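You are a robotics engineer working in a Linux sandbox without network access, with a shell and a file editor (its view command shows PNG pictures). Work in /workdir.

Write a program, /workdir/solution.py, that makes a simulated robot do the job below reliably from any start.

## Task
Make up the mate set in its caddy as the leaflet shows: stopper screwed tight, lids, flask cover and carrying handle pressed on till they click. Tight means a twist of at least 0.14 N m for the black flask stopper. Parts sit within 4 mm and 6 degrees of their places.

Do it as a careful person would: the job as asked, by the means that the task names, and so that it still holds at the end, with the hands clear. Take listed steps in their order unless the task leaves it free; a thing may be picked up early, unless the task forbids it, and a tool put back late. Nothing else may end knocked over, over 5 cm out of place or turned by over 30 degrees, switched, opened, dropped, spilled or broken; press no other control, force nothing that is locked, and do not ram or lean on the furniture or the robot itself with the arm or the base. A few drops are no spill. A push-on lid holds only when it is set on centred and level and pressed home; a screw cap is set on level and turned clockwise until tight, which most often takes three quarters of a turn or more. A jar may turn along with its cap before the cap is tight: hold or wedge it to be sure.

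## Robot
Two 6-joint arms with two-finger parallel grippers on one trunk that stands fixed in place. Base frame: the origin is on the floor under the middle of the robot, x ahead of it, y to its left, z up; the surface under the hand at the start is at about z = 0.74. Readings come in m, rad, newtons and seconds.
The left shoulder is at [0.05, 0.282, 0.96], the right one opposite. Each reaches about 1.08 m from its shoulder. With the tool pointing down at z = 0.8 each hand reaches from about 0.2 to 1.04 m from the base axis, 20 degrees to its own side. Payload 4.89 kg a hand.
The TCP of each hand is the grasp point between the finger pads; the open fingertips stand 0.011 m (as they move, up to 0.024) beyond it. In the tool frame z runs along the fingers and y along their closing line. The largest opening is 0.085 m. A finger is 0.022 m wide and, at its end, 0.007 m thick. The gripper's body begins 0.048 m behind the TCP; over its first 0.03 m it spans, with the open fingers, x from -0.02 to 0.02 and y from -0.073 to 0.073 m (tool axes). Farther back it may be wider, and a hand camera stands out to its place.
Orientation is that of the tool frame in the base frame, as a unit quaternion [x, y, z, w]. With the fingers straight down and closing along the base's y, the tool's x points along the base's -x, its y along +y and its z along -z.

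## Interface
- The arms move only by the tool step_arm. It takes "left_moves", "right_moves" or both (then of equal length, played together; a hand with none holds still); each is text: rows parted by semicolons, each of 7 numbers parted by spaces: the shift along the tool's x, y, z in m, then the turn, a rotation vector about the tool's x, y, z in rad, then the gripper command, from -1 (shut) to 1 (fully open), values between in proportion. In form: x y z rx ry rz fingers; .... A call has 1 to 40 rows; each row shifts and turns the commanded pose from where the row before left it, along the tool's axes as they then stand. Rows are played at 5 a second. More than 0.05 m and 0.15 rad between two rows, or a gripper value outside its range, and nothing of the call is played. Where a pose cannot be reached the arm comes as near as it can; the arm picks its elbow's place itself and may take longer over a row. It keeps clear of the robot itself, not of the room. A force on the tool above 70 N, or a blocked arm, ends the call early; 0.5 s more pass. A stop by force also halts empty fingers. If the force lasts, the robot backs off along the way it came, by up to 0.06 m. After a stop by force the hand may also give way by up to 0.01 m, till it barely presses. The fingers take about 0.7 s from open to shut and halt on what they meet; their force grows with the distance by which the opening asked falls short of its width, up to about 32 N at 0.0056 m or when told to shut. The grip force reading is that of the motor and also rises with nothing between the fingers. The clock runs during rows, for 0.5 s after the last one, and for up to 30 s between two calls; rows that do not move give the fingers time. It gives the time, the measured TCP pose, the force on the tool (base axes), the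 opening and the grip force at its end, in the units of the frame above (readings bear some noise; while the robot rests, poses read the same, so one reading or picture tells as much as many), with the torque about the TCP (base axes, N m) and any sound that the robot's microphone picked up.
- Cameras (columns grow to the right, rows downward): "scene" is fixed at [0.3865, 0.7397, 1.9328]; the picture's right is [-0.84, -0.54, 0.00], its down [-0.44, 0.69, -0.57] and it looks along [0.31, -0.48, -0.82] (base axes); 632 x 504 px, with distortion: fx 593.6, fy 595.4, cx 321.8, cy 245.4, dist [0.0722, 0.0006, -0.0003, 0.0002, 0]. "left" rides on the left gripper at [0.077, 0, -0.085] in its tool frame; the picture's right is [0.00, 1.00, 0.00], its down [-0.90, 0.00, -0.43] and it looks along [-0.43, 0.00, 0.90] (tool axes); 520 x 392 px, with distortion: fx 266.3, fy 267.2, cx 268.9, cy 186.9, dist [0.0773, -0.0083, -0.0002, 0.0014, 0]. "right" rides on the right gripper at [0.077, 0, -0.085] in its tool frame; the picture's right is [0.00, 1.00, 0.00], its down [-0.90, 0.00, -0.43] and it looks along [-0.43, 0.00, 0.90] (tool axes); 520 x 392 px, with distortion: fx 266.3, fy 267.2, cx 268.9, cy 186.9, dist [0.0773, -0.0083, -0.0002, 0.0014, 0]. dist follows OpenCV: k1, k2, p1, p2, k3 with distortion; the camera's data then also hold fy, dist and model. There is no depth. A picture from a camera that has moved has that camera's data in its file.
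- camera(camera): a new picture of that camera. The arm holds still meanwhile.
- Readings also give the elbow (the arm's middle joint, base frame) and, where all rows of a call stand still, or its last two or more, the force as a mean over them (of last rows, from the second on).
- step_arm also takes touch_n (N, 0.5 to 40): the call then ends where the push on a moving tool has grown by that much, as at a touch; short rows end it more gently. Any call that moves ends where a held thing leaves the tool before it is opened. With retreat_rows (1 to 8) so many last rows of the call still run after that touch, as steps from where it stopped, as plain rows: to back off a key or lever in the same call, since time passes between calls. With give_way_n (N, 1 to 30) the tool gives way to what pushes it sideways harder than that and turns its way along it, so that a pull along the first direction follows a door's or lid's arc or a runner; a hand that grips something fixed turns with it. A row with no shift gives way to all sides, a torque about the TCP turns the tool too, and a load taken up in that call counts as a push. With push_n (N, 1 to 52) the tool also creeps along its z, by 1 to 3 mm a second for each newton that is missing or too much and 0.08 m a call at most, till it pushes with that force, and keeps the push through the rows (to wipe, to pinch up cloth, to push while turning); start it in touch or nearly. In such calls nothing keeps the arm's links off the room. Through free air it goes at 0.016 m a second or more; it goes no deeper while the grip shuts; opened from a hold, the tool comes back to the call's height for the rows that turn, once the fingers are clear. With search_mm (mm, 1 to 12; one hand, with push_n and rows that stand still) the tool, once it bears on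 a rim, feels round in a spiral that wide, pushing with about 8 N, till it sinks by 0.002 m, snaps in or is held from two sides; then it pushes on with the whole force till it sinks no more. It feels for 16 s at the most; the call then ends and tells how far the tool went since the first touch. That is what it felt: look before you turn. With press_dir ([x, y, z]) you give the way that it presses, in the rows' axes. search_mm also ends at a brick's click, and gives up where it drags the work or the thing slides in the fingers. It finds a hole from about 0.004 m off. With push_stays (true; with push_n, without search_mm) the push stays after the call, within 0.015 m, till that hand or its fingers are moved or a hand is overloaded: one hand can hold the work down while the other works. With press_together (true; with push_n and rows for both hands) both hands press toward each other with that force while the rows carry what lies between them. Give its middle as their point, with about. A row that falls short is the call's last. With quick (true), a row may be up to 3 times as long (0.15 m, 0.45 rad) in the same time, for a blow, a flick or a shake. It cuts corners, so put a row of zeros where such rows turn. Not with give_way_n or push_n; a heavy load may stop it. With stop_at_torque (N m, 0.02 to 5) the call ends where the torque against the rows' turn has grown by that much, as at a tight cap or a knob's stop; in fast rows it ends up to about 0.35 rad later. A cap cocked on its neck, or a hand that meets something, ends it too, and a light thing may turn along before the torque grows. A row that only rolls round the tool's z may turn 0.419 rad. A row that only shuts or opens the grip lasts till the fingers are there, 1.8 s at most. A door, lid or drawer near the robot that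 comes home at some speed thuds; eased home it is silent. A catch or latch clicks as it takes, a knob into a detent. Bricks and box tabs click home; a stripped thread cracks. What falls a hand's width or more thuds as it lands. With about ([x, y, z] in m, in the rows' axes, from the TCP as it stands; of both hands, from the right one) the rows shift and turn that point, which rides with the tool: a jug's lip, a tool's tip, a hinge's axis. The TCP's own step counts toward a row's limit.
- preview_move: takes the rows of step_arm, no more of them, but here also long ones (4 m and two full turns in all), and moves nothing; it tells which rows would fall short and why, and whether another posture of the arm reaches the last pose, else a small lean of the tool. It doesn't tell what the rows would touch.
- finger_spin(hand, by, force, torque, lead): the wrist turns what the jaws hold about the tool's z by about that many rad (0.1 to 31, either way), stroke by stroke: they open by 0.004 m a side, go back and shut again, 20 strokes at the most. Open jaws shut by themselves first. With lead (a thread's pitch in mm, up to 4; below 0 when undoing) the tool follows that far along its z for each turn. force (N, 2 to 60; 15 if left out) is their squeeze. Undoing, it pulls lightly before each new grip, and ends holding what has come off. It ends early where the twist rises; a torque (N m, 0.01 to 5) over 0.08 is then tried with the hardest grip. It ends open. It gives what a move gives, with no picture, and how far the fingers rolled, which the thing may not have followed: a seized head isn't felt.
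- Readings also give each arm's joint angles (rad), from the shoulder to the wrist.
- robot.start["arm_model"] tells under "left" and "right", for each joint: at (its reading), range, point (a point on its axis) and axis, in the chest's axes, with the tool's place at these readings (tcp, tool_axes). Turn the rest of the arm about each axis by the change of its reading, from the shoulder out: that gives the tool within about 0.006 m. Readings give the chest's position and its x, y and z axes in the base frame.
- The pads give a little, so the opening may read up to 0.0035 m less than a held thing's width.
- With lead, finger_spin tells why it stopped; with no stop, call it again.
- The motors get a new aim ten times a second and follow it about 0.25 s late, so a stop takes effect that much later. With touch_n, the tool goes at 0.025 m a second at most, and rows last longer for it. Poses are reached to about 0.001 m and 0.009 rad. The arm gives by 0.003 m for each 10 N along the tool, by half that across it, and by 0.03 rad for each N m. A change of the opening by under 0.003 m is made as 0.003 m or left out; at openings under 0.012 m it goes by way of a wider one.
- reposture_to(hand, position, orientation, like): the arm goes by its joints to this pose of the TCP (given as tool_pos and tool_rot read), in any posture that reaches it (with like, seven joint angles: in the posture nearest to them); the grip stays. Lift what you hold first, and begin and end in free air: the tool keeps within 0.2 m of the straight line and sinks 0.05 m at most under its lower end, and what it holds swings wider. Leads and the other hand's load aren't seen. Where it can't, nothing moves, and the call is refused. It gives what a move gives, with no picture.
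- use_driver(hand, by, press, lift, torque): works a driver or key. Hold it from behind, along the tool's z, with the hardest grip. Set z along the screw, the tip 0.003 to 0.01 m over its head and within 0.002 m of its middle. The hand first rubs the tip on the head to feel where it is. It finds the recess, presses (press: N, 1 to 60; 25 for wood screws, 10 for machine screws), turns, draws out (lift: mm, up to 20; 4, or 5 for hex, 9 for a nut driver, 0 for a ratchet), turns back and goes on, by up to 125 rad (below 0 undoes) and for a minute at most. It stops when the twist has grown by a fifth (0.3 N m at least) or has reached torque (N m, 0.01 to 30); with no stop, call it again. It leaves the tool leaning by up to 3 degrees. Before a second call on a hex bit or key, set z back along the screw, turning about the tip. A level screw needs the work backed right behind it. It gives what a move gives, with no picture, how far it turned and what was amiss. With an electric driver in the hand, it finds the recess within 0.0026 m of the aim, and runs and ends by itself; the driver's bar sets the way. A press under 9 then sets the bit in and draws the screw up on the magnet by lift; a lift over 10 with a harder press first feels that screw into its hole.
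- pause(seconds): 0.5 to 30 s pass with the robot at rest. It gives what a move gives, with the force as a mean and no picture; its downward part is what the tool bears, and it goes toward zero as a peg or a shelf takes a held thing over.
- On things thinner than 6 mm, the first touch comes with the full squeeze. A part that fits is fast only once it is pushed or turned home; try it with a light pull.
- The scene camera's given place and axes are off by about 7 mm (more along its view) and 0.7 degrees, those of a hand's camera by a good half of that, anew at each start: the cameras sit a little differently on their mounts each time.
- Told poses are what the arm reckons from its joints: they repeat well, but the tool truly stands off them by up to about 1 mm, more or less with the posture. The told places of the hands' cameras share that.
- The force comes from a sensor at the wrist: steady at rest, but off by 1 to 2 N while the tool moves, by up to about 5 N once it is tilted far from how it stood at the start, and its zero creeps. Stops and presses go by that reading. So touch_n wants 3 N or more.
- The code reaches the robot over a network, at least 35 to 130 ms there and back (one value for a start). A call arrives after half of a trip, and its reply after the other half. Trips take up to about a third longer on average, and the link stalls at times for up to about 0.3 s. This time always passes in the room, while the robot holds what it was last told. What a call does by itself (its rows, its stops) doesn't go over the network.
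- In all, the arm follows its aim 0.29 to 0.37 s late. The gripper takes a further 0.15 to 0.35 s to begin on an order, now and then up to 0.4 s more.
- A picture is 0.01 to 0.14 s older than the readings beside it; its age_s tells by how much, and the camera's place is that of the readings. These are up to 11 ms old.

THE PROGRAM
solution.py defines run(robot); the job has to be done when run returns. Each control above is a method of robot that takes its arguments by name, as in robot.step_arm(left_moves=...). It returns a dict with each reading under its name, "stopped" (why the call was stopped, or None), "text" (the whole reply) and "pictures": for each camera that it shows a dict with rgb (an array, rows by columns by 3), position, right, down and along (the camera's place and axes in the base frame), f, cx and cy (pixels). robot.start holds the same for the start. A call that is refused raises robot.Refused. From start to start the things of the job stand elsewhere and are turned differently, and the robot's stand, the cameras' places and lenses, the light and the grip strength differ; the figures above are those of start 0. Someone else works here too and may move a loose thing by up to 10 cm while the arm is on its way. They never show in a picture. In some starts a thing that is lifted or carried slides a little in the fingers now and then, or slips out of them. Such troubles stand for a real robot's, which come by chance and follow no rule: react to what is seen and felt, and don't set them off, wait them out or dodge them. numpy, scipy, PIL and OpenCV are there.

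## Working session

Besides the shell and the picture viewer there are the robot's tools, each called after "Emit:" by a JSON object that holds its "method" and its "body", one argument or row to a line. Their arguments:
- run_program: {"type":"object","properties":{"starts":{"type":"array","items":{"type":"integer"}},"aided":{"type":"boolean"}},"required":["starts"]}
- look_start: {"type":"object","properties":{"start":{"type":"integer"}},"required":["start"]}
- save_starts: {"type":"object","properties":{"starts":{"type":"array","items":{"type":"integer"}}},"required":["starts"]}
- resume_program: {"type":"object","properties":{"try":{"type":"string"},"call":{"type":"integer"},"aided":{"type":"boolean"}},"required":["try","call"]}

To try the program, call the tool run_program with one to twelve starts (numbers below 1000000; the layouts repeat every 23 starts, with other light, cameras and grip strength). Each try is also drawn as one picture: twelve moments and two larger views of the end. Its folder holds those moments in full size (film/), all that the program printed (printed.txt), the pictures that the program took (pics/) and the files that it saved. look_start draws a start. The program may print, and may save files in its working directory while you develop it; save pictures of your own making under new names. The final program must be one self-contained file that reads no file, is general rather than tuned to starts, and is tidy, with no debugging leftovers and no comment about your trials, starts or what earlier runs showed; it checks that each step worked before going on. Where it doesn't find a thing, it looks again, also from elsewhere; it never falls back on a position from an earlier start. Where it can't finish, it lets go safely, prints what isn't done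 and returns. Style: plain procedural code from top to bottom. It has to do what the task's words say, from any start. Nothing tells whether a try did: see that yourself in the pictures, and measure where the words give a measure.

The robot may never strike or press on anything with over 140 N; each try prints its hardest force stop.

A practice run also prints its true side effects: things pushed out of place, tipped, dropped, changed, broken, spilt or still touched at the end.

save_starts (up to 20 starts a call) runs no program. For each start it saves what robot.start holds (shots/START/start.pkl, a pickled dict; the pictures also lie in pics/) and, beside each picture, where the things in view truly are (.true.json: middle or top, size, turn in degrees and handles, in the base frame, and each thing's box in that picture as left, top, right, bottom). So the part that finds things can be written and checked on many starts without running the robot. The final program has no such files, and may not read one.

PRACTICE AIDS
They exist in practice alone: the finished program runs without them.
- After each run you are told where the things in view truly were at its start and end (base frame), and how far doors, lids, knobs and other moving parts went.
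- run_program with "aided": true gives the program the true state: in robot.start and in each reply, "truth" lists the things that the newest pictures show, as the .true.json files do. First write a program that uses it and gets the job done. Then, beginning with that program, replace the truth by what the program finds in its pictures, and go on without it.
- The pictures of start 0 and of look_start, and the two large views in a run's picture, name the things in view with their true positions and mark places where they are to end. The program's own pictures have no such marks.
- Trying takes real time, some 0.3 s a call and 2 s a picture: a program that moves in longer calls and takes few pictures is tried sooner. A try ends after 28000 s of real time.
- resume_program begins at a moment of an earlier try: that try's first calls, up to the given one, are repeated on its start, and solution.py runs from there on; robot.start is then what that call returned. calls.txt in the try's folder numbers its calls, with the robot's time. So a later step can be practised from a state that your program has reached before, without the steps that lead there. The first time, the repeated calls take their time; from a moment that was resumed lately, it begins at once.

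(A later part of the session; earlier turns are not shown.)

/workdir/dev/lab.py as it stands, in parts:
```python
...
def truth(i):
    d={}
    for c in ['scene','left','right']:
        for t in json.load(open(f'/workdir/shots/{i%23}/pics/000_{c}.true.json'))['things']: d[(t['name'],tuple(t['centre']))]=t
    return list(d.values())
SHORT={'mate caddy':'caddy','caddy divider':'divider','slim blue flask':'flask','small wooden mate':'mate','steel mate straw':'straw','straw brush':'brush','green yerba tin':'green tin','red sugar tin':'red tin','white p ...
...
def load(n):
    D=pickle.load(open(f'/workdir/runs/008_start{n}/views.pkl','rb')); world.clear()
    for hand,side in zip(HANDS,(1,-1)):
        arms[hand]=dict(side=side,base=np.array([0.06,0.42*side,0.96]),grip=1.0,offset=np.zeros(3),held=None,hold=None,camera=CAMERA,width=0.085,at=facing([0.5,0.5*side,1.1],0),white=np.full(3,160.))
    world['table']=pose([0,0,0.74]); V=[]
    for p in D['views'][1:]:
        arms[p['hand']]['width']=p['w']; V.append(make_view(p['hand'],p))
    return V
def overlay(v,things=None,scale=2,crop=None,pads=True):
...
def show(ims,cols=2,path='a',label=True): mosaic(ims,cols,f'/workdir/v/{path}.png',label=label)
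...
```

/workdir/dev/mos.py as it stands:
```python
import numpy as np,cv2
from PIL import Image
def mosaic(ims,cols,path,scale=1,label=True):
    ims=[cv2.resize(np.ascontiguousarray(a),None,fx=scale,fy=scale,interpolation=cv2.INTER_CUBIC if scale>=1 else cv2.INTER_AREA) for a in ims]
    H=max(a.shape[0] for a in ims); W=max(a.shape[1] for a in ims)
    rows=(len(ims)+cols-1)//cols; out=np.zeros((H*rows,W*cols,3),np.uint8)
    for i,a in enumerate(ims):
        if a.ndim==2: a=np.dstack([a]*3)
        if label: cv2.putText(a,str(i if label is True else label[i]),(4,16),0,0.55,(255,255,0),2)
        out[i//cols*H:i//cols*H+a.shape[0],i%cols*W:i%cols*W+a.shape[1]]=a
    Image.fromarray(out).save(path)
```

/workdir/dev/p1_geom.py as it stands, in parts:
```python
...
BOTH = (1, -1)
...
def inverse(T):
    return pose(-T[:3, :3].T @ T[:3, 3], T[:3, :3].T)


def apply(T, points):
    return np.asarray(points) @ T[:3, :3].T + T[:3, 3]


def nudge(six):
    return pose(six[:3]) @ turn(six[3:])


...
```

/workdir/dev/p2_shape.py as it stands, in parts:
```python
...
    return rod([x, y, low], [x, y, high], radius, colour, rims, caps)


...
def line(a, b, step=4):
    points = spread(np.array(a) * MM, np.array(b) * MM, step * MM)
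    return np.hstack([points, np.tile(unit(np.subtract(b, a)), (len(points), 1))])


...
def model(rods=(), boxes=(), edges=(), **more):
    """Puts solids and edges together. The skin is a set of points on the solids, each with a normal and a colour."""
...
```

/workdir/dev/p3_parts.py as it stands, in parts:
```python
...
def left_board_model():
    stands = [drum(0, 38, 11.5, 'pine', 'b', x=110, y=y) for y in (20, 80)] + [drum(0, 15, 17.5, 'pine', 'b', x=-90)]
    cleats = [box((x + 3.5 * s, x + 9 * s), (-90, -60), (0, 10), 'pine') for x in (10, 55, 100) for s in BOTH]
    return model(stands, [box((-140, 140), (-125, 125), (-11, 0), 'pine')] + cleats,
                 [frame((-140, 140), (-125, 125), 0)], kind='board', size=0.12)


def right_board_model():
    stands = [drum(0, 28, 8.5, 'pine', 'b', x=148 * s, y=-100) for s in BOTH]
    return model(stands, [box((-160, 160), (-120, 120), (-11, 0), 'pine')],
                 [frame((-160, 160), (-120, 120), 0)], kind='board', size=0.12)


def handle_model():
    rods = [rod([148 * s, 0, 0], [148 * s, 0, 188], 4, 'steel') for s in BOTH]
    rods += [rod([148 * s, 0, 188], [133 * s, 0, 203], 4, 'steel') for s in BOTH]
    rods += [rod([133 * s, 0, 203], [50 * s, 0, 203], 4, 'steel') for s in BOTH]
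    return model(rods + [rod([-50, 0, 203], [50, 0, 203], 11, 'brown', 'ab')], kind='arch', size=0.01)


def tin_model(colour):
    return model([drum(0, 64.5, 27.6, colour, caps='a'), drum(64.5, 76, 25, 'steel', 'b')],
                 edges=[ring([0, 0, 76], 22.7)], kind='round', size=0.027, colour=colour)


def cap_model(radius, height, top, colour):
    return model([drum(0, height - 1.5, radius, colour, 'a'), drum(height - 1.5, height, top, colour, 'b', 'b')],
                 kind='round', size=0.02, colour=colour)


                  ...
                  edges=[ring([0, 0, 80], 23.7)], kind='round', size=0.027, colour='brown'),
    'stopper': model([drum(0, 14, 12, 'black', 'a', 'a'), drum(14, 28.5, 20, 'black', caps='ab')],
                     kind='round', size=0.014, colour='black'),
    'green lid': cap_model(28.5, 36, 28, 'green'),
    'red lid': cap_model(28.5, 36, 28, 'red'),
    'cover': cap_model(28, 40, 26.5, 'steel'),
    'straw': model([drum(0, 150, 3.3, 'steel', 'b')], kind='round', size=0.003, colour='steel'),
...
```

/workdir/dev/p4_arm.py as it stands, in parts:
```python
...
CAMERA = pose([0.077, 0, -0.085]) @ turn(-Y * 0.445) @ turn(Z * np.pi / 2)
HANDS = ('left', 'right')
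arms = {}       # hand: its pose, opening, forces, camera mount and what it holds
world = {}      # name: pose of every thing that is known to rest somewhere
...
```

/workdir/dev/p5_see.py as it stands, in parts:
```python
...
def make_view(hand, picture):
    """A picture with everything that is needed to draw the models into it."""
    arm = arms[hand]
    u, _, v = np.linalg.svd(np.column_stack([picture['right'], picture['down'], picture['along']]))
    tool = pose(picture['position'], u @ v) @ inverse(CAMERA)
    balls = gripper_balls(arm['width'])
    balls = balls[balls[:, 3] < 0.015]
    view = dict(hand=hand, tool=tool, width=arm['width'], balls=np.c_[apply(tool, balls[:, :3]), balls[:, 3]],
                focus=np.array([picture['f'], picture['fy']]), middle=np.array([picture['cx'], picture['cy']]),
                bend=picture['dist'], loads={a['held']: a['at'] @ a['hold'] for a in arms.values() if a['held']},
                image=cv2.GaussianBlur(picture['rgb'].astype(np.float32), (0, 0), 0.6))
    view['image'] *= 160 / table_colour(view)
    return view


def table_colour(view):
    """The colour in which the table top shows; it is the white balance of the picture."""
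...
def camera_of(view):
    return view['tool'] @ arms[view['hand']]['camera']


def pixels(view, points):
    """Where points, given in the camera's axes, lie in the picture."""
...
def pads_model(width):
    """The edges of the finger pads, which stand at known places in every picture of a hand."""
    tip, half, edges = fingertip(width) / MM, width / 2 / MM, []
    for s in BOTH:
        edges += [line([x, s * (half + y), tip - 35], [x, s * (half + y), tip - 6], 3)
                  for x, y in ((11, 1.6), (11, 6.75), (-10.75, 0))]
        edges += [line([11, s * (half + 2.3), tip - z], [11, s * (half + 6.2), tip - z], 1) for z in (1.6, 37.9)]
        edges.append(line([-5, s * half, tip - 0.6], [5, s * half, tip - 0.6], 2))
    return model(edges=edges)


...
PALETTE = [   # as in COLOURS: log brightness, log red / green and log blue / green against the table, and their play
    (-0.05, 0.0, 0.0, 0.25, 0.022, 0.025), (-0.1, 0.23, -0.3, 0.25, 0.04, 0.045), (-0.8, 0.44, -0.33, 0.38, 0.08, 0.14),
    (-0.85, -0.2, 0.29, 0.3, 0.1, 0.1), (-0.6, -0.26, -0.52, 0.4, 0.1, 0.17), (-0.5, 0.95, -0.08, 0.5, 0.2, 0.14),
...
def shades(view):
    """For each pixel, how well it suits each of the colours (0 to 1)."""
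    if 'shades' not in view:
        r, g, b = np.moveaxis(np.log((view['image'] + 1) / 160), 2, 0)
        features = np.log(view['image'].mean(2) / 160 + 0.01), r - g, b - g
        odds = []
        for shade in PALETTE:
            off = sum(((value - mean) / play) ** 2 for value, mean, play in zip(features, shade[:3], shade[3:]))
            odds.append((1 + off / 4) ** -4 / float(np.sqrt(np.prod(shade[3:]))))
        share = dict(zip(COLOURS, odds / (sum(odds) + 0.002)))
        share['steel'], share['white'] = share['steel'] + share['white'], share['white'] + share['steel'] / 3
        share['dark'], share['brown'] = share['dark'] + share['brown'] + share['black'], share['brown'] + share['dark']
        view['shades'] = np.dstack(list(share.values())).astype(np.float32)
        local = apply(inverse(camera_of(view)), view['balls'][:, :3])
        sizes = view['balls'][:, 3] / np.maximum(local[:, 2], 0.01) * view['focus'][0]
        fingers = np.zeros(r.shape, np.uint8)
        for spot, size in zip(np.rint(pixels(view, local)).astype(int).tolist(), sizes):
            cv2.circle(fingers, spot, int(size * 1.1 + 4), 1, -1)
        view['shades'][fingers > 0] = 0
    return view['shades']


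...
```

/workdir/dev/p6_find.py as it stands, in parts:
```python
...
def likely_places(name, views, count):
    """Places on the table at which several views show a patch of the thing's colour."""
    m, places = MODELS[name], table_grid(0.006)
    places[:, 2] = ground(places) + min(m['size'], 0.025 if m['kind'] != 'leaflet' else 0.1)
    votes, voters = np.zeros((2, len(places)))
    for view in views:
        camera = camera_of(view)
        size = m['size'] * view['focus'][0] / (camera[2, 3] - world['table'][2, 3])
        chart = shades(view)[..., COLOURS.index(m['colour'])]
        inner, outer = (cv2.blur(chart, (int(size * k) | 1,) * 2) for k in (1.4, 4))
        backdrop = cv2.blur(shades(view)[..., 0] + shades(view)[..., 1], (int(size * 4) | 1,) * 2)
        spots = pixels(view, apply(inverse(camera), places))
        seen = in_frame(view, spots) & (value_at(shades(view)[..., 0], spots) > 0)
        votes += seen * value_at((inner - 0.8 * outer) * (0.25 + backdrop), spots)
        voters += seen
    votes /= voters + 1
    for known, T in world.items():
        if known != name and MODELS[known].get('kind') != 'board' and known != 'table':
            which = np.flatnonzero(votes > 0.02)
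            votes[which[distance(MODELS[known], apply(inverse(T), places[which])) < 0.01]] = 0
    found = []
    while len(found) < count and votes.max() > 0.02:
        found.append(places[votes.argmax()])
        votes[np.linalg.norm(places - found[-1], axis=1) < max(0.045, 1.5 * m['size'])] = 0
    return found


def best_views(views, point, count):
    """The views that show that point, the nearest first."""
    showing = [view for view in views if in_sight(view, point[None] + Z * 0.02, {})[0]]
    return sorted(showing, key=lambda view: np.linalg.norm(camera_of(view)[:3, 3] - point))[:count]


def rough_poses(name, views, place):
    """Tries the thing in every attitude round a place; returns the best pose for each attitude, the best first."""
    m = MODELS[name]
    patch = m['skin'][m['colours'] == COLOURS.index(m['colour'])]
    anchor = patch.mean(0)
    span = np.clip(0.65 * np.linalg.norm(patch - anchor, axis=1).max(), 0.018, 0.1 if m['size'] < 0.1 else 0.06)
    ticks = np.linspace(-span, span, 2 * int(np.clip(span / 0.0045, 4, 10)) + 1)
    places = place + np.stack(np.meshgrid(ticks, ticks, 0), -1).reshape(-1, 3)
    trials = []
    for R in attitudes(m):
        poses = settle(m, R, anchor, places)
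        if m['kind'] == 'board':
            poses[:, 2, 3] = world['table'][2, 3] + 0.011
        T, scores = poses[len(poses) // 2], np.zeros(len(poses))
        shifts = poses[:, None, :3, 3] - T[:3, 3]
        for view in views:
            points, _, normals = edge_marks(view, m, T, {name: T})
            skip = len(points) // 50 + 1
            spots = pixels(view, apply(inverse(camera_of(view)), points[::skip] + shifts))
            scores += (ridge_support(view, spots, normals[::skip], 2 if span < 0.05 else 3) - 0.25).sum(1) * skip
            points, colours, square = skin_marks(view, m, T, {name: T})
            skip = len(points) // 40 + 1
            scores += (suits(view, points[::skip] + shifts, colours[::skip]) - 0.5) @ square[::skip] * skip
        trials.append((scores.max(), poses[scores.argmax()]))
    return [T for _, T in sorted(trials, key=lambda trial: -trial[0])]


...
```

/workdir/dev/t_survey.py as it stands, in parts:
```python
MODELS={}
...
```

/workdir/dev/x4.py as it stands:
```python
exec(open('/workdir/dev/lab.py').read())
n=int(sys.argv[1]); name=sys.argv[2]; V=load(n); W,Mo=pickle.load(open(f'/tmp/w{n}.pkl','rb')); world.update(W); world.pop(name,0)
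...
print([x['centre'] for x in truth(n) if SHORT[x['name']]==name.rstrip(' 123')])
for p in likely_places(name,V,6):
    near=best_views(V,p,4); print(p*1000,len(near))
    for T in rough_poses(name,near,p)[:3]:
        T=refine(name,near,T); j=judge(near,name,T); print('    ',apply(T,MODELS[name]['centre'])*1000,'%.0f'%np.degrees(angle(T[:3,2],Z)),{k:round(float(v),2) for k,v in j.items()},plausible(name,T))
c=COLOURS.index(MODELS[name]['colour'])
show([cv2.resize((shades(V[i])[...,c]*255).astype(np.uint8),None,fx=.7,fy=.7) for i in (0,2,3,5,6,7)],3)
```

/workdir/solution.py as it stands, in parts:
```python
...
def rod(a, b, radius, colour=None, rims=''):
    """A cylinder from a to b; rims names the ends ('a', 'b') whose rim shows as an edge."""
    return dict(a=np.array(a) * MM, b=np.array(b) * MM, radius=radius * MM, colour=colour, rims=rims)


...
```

```bash
cd /workdir/dev; python - <<'EOF'
s=open('p5_see.py').read()
s=s.replace("((11, 1.6), (11, 6.75), (-10.75, 0))]","((11.2, 1.5), (11.2, 6.6), (-10.5, -0.1))]")
s=s.replace("""        edges += [line([11, s * (half + 2.3), tip - z], [11, s * (half + 6.2), tip - z], 1) for z in (1.6, 37.9)]
        edges.append(line([-5, s * half, tip - 0.6], [5, s * half, tip - 0.6], 2))
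""","""        edges.append(line([11.2, s * (half + 2.3), tip - 38.5], [11.2, s * (half + 6), tip - 38.5], 1))
        edges.append(line([-5, s * half, tip - 1.4], [5, s * half, tip - 1.4], 2))
""")
s=s.replace("""    view['image'] *= 160 / table_colour(view)
""","""    view['glare'] = view['image'][..., 0] > 244
    view['image'] *= 160 / table_colour(view)
""")
s=s.replace("""        features = np.log(view['image'].mean(2) / 160 + 0.01), r - g, b - g
""","""        warmth = np.where(view['glare'], np.maximum(r - g, 0.8 * (g - b)), r - g)
        features = np.log(view['image'].mean(2) / 160 + 0.01), warmth, b - g
""").replace("(-0.1, 0.23, -0.3, 0.25, 0.04, 0.045)","(-0.05, 0.22, -0.29, 0.25, 0.05, 0.055)")
open('p5_see.py','w').write(s)
s=open('p3_parts.py').read()
s=s.replace("drum(0, 14, 12, 'black'","drum(0, 14, 14, 'black'")
a=s.index("def handle_model"); b=s.index("def tin_model")
s=s[:a]+'''def handle_model():
    rods = [rod([148 * s, 0, 0], [148 * s, 0, 190.5], 3.9, 'steel') for s in BOTH]
    rods += [rod([148 * s, 0, 190.5], [134.5 * s, 0, 204], 3.9, 'steel') for s in BOTH]
    rods += [rod([134.5 * s, 0, 204], [48 * s, 0, 204], 3.9, 'steel') for s in BOTH]
    return model(rods + [rod([-48, 0, 204], [48, 0, 204], 9.9, 'brown', 'ab')], kind='arch', size=0.01)


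'''+s[b:]
s=s.replace("cap_model(28.5, 36, 28, ","cap_model(28.4, 36, 28.3, ").replace("cap_model(28, 40, 26.5,","cap_model(27.6, 40, 26.6,")
s=s.replace("(-140, 140), (-125, 125)","(-139.6, 139.6), (-124.6, 124.6)").replace("(-160, 160), (-120, 120)","(-159.6, 159.6), (-119.7, 119.7)")
s=s.replace("drum(0, 28, 8.5,","drum(0, 27, 8.8,").replace("drum(0, 15, 17.5,","drum(0, 16, 17.2,")
open('p3_parts.py','w').write(s)
s=open('p6_find.py').read()
s=s.replace("""        found.append(places[votes.argmax()])
        votes[np.linalg.norm(places - found[-1], axis=1) < max(0.045, 1.5 * m['size'])] = 0
""","""        peak = place = places[votes.argmax()]
        for _ in range(4):
            weights = (np.linalg.norm(places - place, axis=1) < 0.8 * min(m['reach'], 0.15)) * (votes > 0.4 * votes.max())
            place = weights @ places / weights.sum()
        found.append(place)
        for spent in (peak, place):
            votes[np.linalg.norm(places - spent, axis=1) < max(0.04, 0.7 * m['reach'])] = 0
""")
s=s.replace("span = np.clip(0.65 * np.linalg.norm(patch - anchor, axis=1).max(), 0.018, 0.1 if m['size'] < 0.1 else 0.06)","span = np.clip(0.5 * np.linalg.norm(patch - anchor, axis=1).max(), 0.02, 0.06)").replace("np.clip(span / 0.0045, 4, 10)","np.clip(span / 0.0039, 4, 9)")
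open('p6_find.py','w').write(s)
EOF
cat > all3.sh <<'EOF'
export OMP_NUM_THREADS=1 OPENBLAS_NUM_THREADS=1; python x3.py 23 24 25 27 29 30 > /tmp/a & python x3.py 33 34 35 43 44 45 > /tmp/b; wait; cat /tmp/a /tmp/b | python -c "
import sys
for l in sys.stdin:
    p=l.strip().split('; '); print(p[0],[x for x in p[1:] if '!' in x or 'MISS' in x or 0<int(x.split()[1].split('/')[0])<53])"
EOF
sh all3.sh; python x4.py 35 cover | head -8
```

```text
23 19s lefd 60/58 4s ['stor 84/92 !e2 a9']
24 18s lefd 61/71 4s ['bruh 84/48 !e4 a0', 'stor 75/72 !e1 a8']
25 21s lefd 57/70 4s ['leaflet MISSING', 'bruh 82/86 !e5 a0', 'gren 63/97 !e6 a-1', 'stor 72/74 !e3 a9']
27 17s lefd 57/53 3s ['leat 42/65', 'bruh 81/79 !e5 a1', 'stor 76/71 !e3 a9']
29 19s lefd 57/64 3s ['leaflet MISSING', 'pou2 72/94 !e285 a88']
30 20s lefd 61/56 4s ['leaflet MISSING', 'stor 79/77 !e2 a9']
33 24s lefd 56/75 4s ['leaflet MISSING', 'flak 44/90 !e15 a-2 3s', 'stor 47/81 !e3 a81', 'covr 57/79 !e660 a91']
34 15s lefd 65/73 ['leat 46/58', 'gren 61/97 !e4 a-1']
35 20s lefd 48/60 3s ['covr 52/78 !e4 a2']
43 25s lefd 63/68 4s []
44 30s lefd 65/74 4s ['gren 52/71', 'stor 54/86 !e4 a82']
45 16s lefd 62/66 4s ['leat 44/63', 'bruh 83/84 !e4 a0']
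[[0.789, 0.495, 0.771]]
[790.2 510.6 771.3] 4
     [790.5 498.8 770.4] 2 {'count': 212.0, 'edges': 0.52, 'colour': 0.78, 'evidence': 72.53} True
     [791.7 499.9 776. ] 16 {'count': 226.0, 'edges': 0.46, 'colour': 0.79, 'evidence': 61.88} True
     [787.7 499.4 776.7] 14 {'count': 235.0, 'edges': 0.46, 'colour': 0.78, 'evidence': 62.46} True
[ 744.8 -124.   771. ] 4
     [ 756.7 -113.6  774.5] 20 {'count': 277.0, 'edges': 0.31, 'colour': 0.7, 'evidence': 15.31} True
     [ 758.2 -105.9  782.5] 6 {'count': 302.0, 'edges': 0.28, 'colour': 0.66, 'evidence': 0.53} True
```

```bash
cd /workdir/dev; cat > x8.py <<'EOF'
exec(open('/workdir/dev/lab.py').read())
ims=[]
for a in sys.argv[1:]:
    n,name=a.split(':'); n=int(n); V=load(n); W,Mo=pickle.load(open(f'/tmp/w{n}.pkl','rb')); world.update(W)
    for h in HANDS: arms[h]['camera']=CAMERA@nudge(Mo[h])
    c=apply(W[name],MODELS[name]['centre']) if name=='leaflet' else np.array([x['centre'] for x in truth(n) if SHORT[x['name']]==name.rstrip(' 123')][0])
    for v in best_views(V,c,4):
        u=pixels(v,apply(inverse(camera_of(v)),c)); r=max(30,MODELS[name]['reach']*800); k=150/r
        im=overlay(v,{name:W[name]},scale=k,pads=False); ims.append(cv2.getRectSubPix(im,(300,300),tuple(map(float,u*k))))
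show(ims,4)
EOF
python x8.py 33:stopper 44:stopper 33:flask; python x4.py 29 leaflet | head -8;  python x4.py 33 leaflet | head -8 ; cp ../v/a.png ../v/b.png; python x8.py 33:stopper 44:stopper 33:flask
```

```text
[]
[1089.4   58.6  840. ] 4
     [1150.9    5.2  867.6] 22 {'count': 379.0, 'edges': 0.21, 'colour': 0.63, 'evidence': -27.36} False
     [1151.1   40.   863.9] 28 {'count': 376.0, 'edges': 0.15, 'colour': 0.55, 'evidence': -63.53} True
     [1151.1   21.2  861.1] 25 {'count': 379.0, 'edges': 0.18, 'colour': 0.54, 'evidence': -56.51} False
[1096.9  559.9  840. ] 2
     [1138.9  589.   855.3] 26 {'count': 175.0, 'edges': 0.18, 'colour': 0.44, 'evidence': -36.41} False
     [1137.8  612.2  853.2] 24 {'count': 179.0, 'edges': 0.19, 'colour': 0.47, 'evidence': -30.99} False
[]
[1091.1   55.4  840. ] 4
     [1161.7  107.1  858.1] 20 {'count': 402.0, 'edges': 0.28, 'colour': 0.63, 'evidence': -1.42} False
     [1155.9    2.4  862.9] 15 {'count': 383.0, 'edges': 0.35, 'colour': 0.71, 'evidence': 41.43} False
     [1159.9  120.3  860.2] 30 {'count': 413.0, 'edges': 0.19, 'colour': 0.57, 'evidence': -51.8} True
[1095.9 -194.   840. ] 3
     [1085.  -229.5  872.8] 29 {'count': 392.0, 'edges': 0.28, 'colour': 0.37, 'evidence': -64.22} True
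     [1077.3 -224.7  875.9] 30 {'count': 336.0, 'edges': 0.22, 'colour': 0.35, 'evidence': -86.99} True
```

View /workdir/v/a.png

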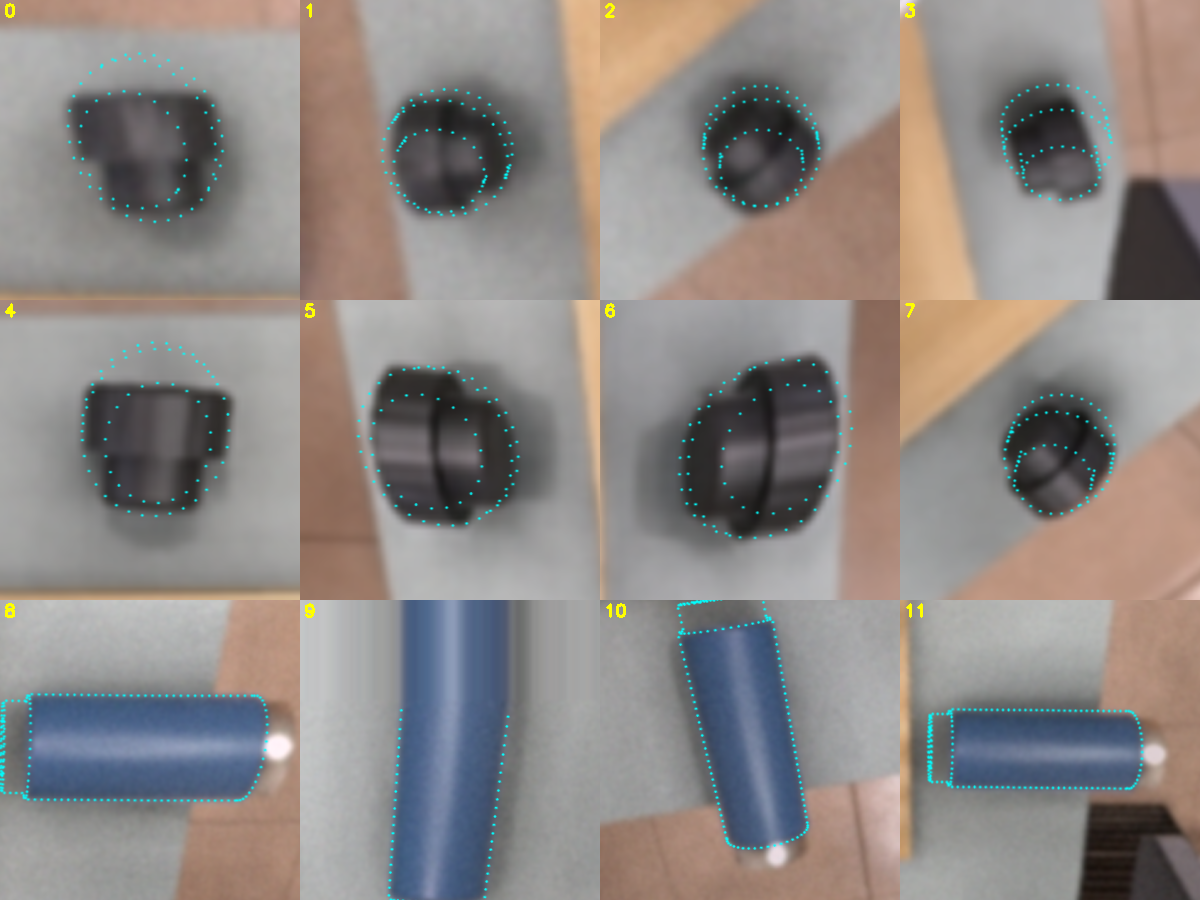

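```bash
cd /workdir; wc -l dev/*.py; cat dev/p1_geom.py dev/p2_shape.py
```

```text
   70 dev/base.py
   43 dev/calib0.py
   26 dev/fit1.py
    9 dev/fit1b.py
   41 dev/fit2.py
   48 dev/fit3.py
   35 dev/lab.py
   11 dev/mos.py
   81 dev/p1_geom.py
  133 dev/p2_shape.py
   81 dev/p3_parts.py
  228 dev/p4_arm.py
  238 dev/p5_see.py
  192 dev/p6_find.py
   77 dev/refine.py
   84 dev/shapefit.py
   26 dev/t_survey.py
   22 dev/x1.py
   25 dev/x2.py
   22 dev/x3.py
   10 dev/x4.py
   11 dev/x5.py
   43 dev/x6.py
   16 dev/x7.py
   10 dev/x8.py
 1582 total
"""Makes up the mate set in its caddy, in the order of the leaflet.

Every thing is a model of cylinders and boxes. The models are fitted to the edges in the hand cameras' pictures, and
the same models keep the arms clear of the room. Each step is looked at afterwards and done again if it did not hold.
"""
import cv2
import numpy as np
from scipy.spatial.transform import Rotation

MM = 0.001
X, Y, Z = np.eye(3)
STILL = np.eye(4)
BOTH = (1, -1)


class Trouble(Exception):
    """A step did not go as planned."""


# ---------------------------------------------------------------- poses (4 x 4 matrices)

def unit(v):
    return np.asarray(v, float) / np.linalg.norm(v)


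def pose(at=(0, 0, 0), axes=None):
    T = STILL.copy()
    T[:3, 3] = at
    if axes is not None:
        T[:3, :3] = axes
    return T


def turn(vector):
    return pose(axes=cv2.Rodrigues(np.asarray(vector, float))[0])


def inverse(T):
    return pose(-T[:3, :3].T @ T[:3, 3], T[:3, :3].T)


def apply(T, points):
    return np.asarray(points) @ T[:3, :3].T + T[:3, 3]


def nudge(six):
    return pose(six[:3]) @ turn(six[3:])


def difference(A, B):
    """The shift and turn, in the axes of A, that lead from A to B."""
    D = inverse(A) @ B
    return np.r_[D[:3, 3], Rotation.from_matrix(D[:3, :3]).as_rotvec()]


def angle(a, b):
    return np.arccos(np.clip(np.dot(a, b), -1, 1))


def swing(a, b):
    """The shortest turn that takes direction a to direction b."""
    across = np.cross(a, b)
    if np.linalg.norm(across) < 1e-9:
        across = np.cross(a, X if abs(a[0]) < 0.9 else Y)
    return turn(unit(across) * angle(a, b))


def heading(T):
    return np.arctan2(T[1, 0], T[0, 0])


def flat(x, y, z, yaw):
    return pose([x, y, z]) @ turn(Z * yaw)


def compass(yaw):
    return np.array([np.cos(yaw), np.sin(yaw), 0.0])


def circle(count):
    return np.arange(count) * 2 * np.pi / count


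# ---------------------------------------------------------------- models of the things (given in mm)

COLOURS = ['table', 'pine', 'brown', 'blue', 'green', 'red', 'yellow', 'white', 'black', 'steel', 'dark']


def rod(a, b, radius, colour='table', rims='', caps=''):
    """A cylinder from a to b. Of its ends ('a', 'b'), rims names those that show an edge and caps the closed ones."""
    return dict(a=np.array(a) * MM, b=np.array(b) * MM, radius=radius * MM, colour=colour, rims=rims, caps=caps)


def drum(low, high, radius, colour='table', rims='ab', caps='', x=0, y=0):
    return rod([x, y, low], [x, y, high], radius, colour, rims, caps)


def box(xs, ys, zs, colour='table'):
    low, high = np.sort(np.array([xs, ys, zs]) * MM, axis=1).T
    return dict(middle=(low + high) / 2, half=(high - low) / 2, colour=colour)


def spread(a, b, step):
    count = max(1, int(round(np.linalg.norm(b - a) / step)))
    return a + np.outer((np.arange(count) + 0.5) / count, b - a)


def line(a, b, step=4):
    points = spread(np.array(a) * MM, np.array(b) * MM, step * MM)
    return np.hstack([points, np.tile(unit(np.subtract(b, a)), (len(points), 1))])


def ring(middle, radius, axis=Z):
    turns = circle(int(np.clip(round(radius * 1.6), 12, 40)))
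    u, v = swing(Z, axis)[:3, :2].T
    out = np.outer(np.cos(turns), u) + np.outer(np.sin(turns), v)
    return np.hstack([(np.array(middle) + out * radius) * MM, np.cross(axis, out)])


def frame(xs, ys, z, step=4):
    corners = [[xs[0], ys[0], z], [xs[1], ys[0], z], [xs[1], ys[1], z], [xs[0], ys[1], z]]
    return np.vstack([line(corners[i - 1], corners[i], step) for i in range(4)])


def cage(xs, ys, zs, step=4):
    posts = [line([x, y, zs[0]], [x, y, zs[1]], step) for x in xs for y in ys]
    return np.vstack([frame(xs, ys, zs[0], step), frame(xs, ys, zs[1], step)] + posts)


def model(rods=(), boxes=(), edges=(), **more):
    """Puts solids and edges together. The skin is a set of points on the solids, each with a normal and a colour."""
    edges, patches = [np.zeros((0, 6))] + list(edges), [(np.zeros((0, 3)), Z, 'table')]
    for r in rods:
        axis, size = unit(r['b'] - r['a']), r['radius'] / MM
        edges += [ring(r[end] / MM, size, axis) for end in r['rims']]
        for k, middle in enumerate(spread(r['a'], r['b'], 9 * MM)):
            points = ring(middle / MM, size, axis)[k % 3::3, :3]
            patches.append((points, (points - middle) / r['radius'], r['colour']))
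        patches += [(ring(r[end] / MM, size * k, axis)[::2, :3], axis if end == 'b' else -axis, r['colour'])
                    for end in r['caps'] for k in (0.4, 0.8)]
    for b in boxes:
        ticks = [spread(-h * np.ones(1), h * np.ones(1), max(12 * MM, h / 6))[:, 0] for h in b['half']]
        for k, sign in np.ndindex(3, 2):
            face = [b['half'][k] * BOTH[sign] if i == k else ticks[i] for i in range(3)]
            points = b['middle'] + np.stack(np.meshgrid(*face), -1).reshape(-1, 3)
            patches.append((points, np.eye(3)[k] * BOTH[sign], b['colour']))
    m = dict(more, edges=np.vstack(edges), skin=np.vstack([points for points, _, _ in patches]))
    m['normals'] = np.vstack([normals + 0 * points for points, normals, _ in patches])
    m['colours'] = np.array([COLOURS.index(colour) for points, _, colour in patches for _ in points], int)
    m['start'] = np.array([r['a'] for r in rods]).reshape(-1, 3)
    m['axis'] = np.array([unit(r['b'] - r['a']) for r in rods]).reshape(-1, 3)
    m['length'] = np.array([np.linalg.norm(r['b'] - r['a']) for r in rods])
    m['radius'] = np.array([r['radius'] for r in rods])
    m['middles'] = np.array([b['middle'] for b in boxes]).reshape(-1, 3)
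    m['halves'] = np.array([b['half'] for b in boxes]).reshape(-1, 3)
    sides = [(k, c) for k, r in enumerate(rods) for c in spread(r['a'], r['b'], 4 * MM)]
    m['side_of'] = np.array([k for k, _ in sides], int)
    m['side_at'] = np.array([c for _, c in sides]).reshape(-1, 3)
    m['hull'] = np.vstack([m['edges'][:, :3], m['skin']])
    m['centre'] = (m['hull'].min(0) + m['hull'].max(0)) / 2
    m['reach'] = np.linalg.norm(m['hull'] - m['centre'], axis=1).max()
    return m


def distance(m, points):
    """Signed distance of points, given in the model's axes, from its solids."""
    best = np.full(len(points), np.inf)
    if len(m['radius']):
        d = points[:, None] - m['start']
        along = (d * m['axis']).sum(2)
        out = np.sqrt(np.maximum((d * d).sum(2) - along ** 2, 0)) - m['radius']
        over = np.abs(along - m['length'] / 2) - m['length'] / 2
        best = (np.hypot(np.maximum(out, 0), np.maximum(over, 0)) + np.minimum(np.maximum(out, over), 0)).min(1)
    if len(m['halves']):
        d = np.abs(points[:, None] - m['middles']) - m['halves']
        best = np.minimum(best, (np.linalg.norm(np.maximum(d, 0), axis=2) + np.minimum(d.max(2), 0)).min(1))
    return best


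def hidden(m, points, eye, grow):
    """Which points the model's solids, grown by that much, hide from the eye (all in the model's axes)."""
    rays = eye - points
    found = np.zeros(len(points), bool)
    if len(m['radius']):
        d = points[:, None] - m['start']
        along, rate = (d * m['axis']).sum(2), rays @ m['axis'].T + 1e-12
        a = (rays * rays).sum(1)[:, None] - rate ** 2 + 1e-12
        b = (d * rays[:, None]).sum(2) - along * rate
        root = b * b - a * ((d * d).sum(2) - along ** 2 - (m['radius'] + grow) ** 2)
        half = np.sqrt(np.maximum(root, 0))
        low, high = (-grow - along) / rate, (m['length'] + grow - along) / rate
        enter = np.maximum(np.maximum((-b - half) / a, np.minimum(low, high)), 0)
        leave = np.minimum(np.minimum((-b + half) / a, np.maximum(low, high)), 1)
        found |= ((root > 0) & (enter < leave)).any(1)
    if len(m['halves']):
        d, rate = m['middles'] - points[:, None], rays[:, None] + 1e-12
        low, high = (d - m['halves'] - grow) / rate, (d + m['halves'] + grow) / rate
        found |= (np.maximum(np.minimum(low, high).max(2), 0) < np.minimum(np.maximum(low, high).min(2), 1)).any(1)
    return found


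def outline(m, eye):
    """Points and directions of all edges of a model as seen from the eye, the sides of its rods included."""
    k = m['side_of']
    axis, radius = m['axis'][k], m['radius'][k][:, None]
    to_eye = eye - m['side_at']
    to_eye -= axis * (to_eye * axis).sum(1, keepdims=True)
    far = np.maximum(np.linalg.norm(to_eye, axis=1, keepdims=True), 1e-9)
    cosine = np.minimum(radius / far, 1)
    middle = m['side_at'] + to_eye / far * radius * cosine
    across = np.cross(axis, to_eye / far) * radius * np.sqrt(1 - cosine ** 2)
    points = np.vstack([m['edges'][:, :3], middle + across, middle - across])
    real = np.r_[np.ones(len(m['edges']), bool), cosine[:, 0] < 0.95, cosine[:, 0] < 0.95]
    return points, np.vstack([m['edges'][:, 3:], axis, axis]), real
```

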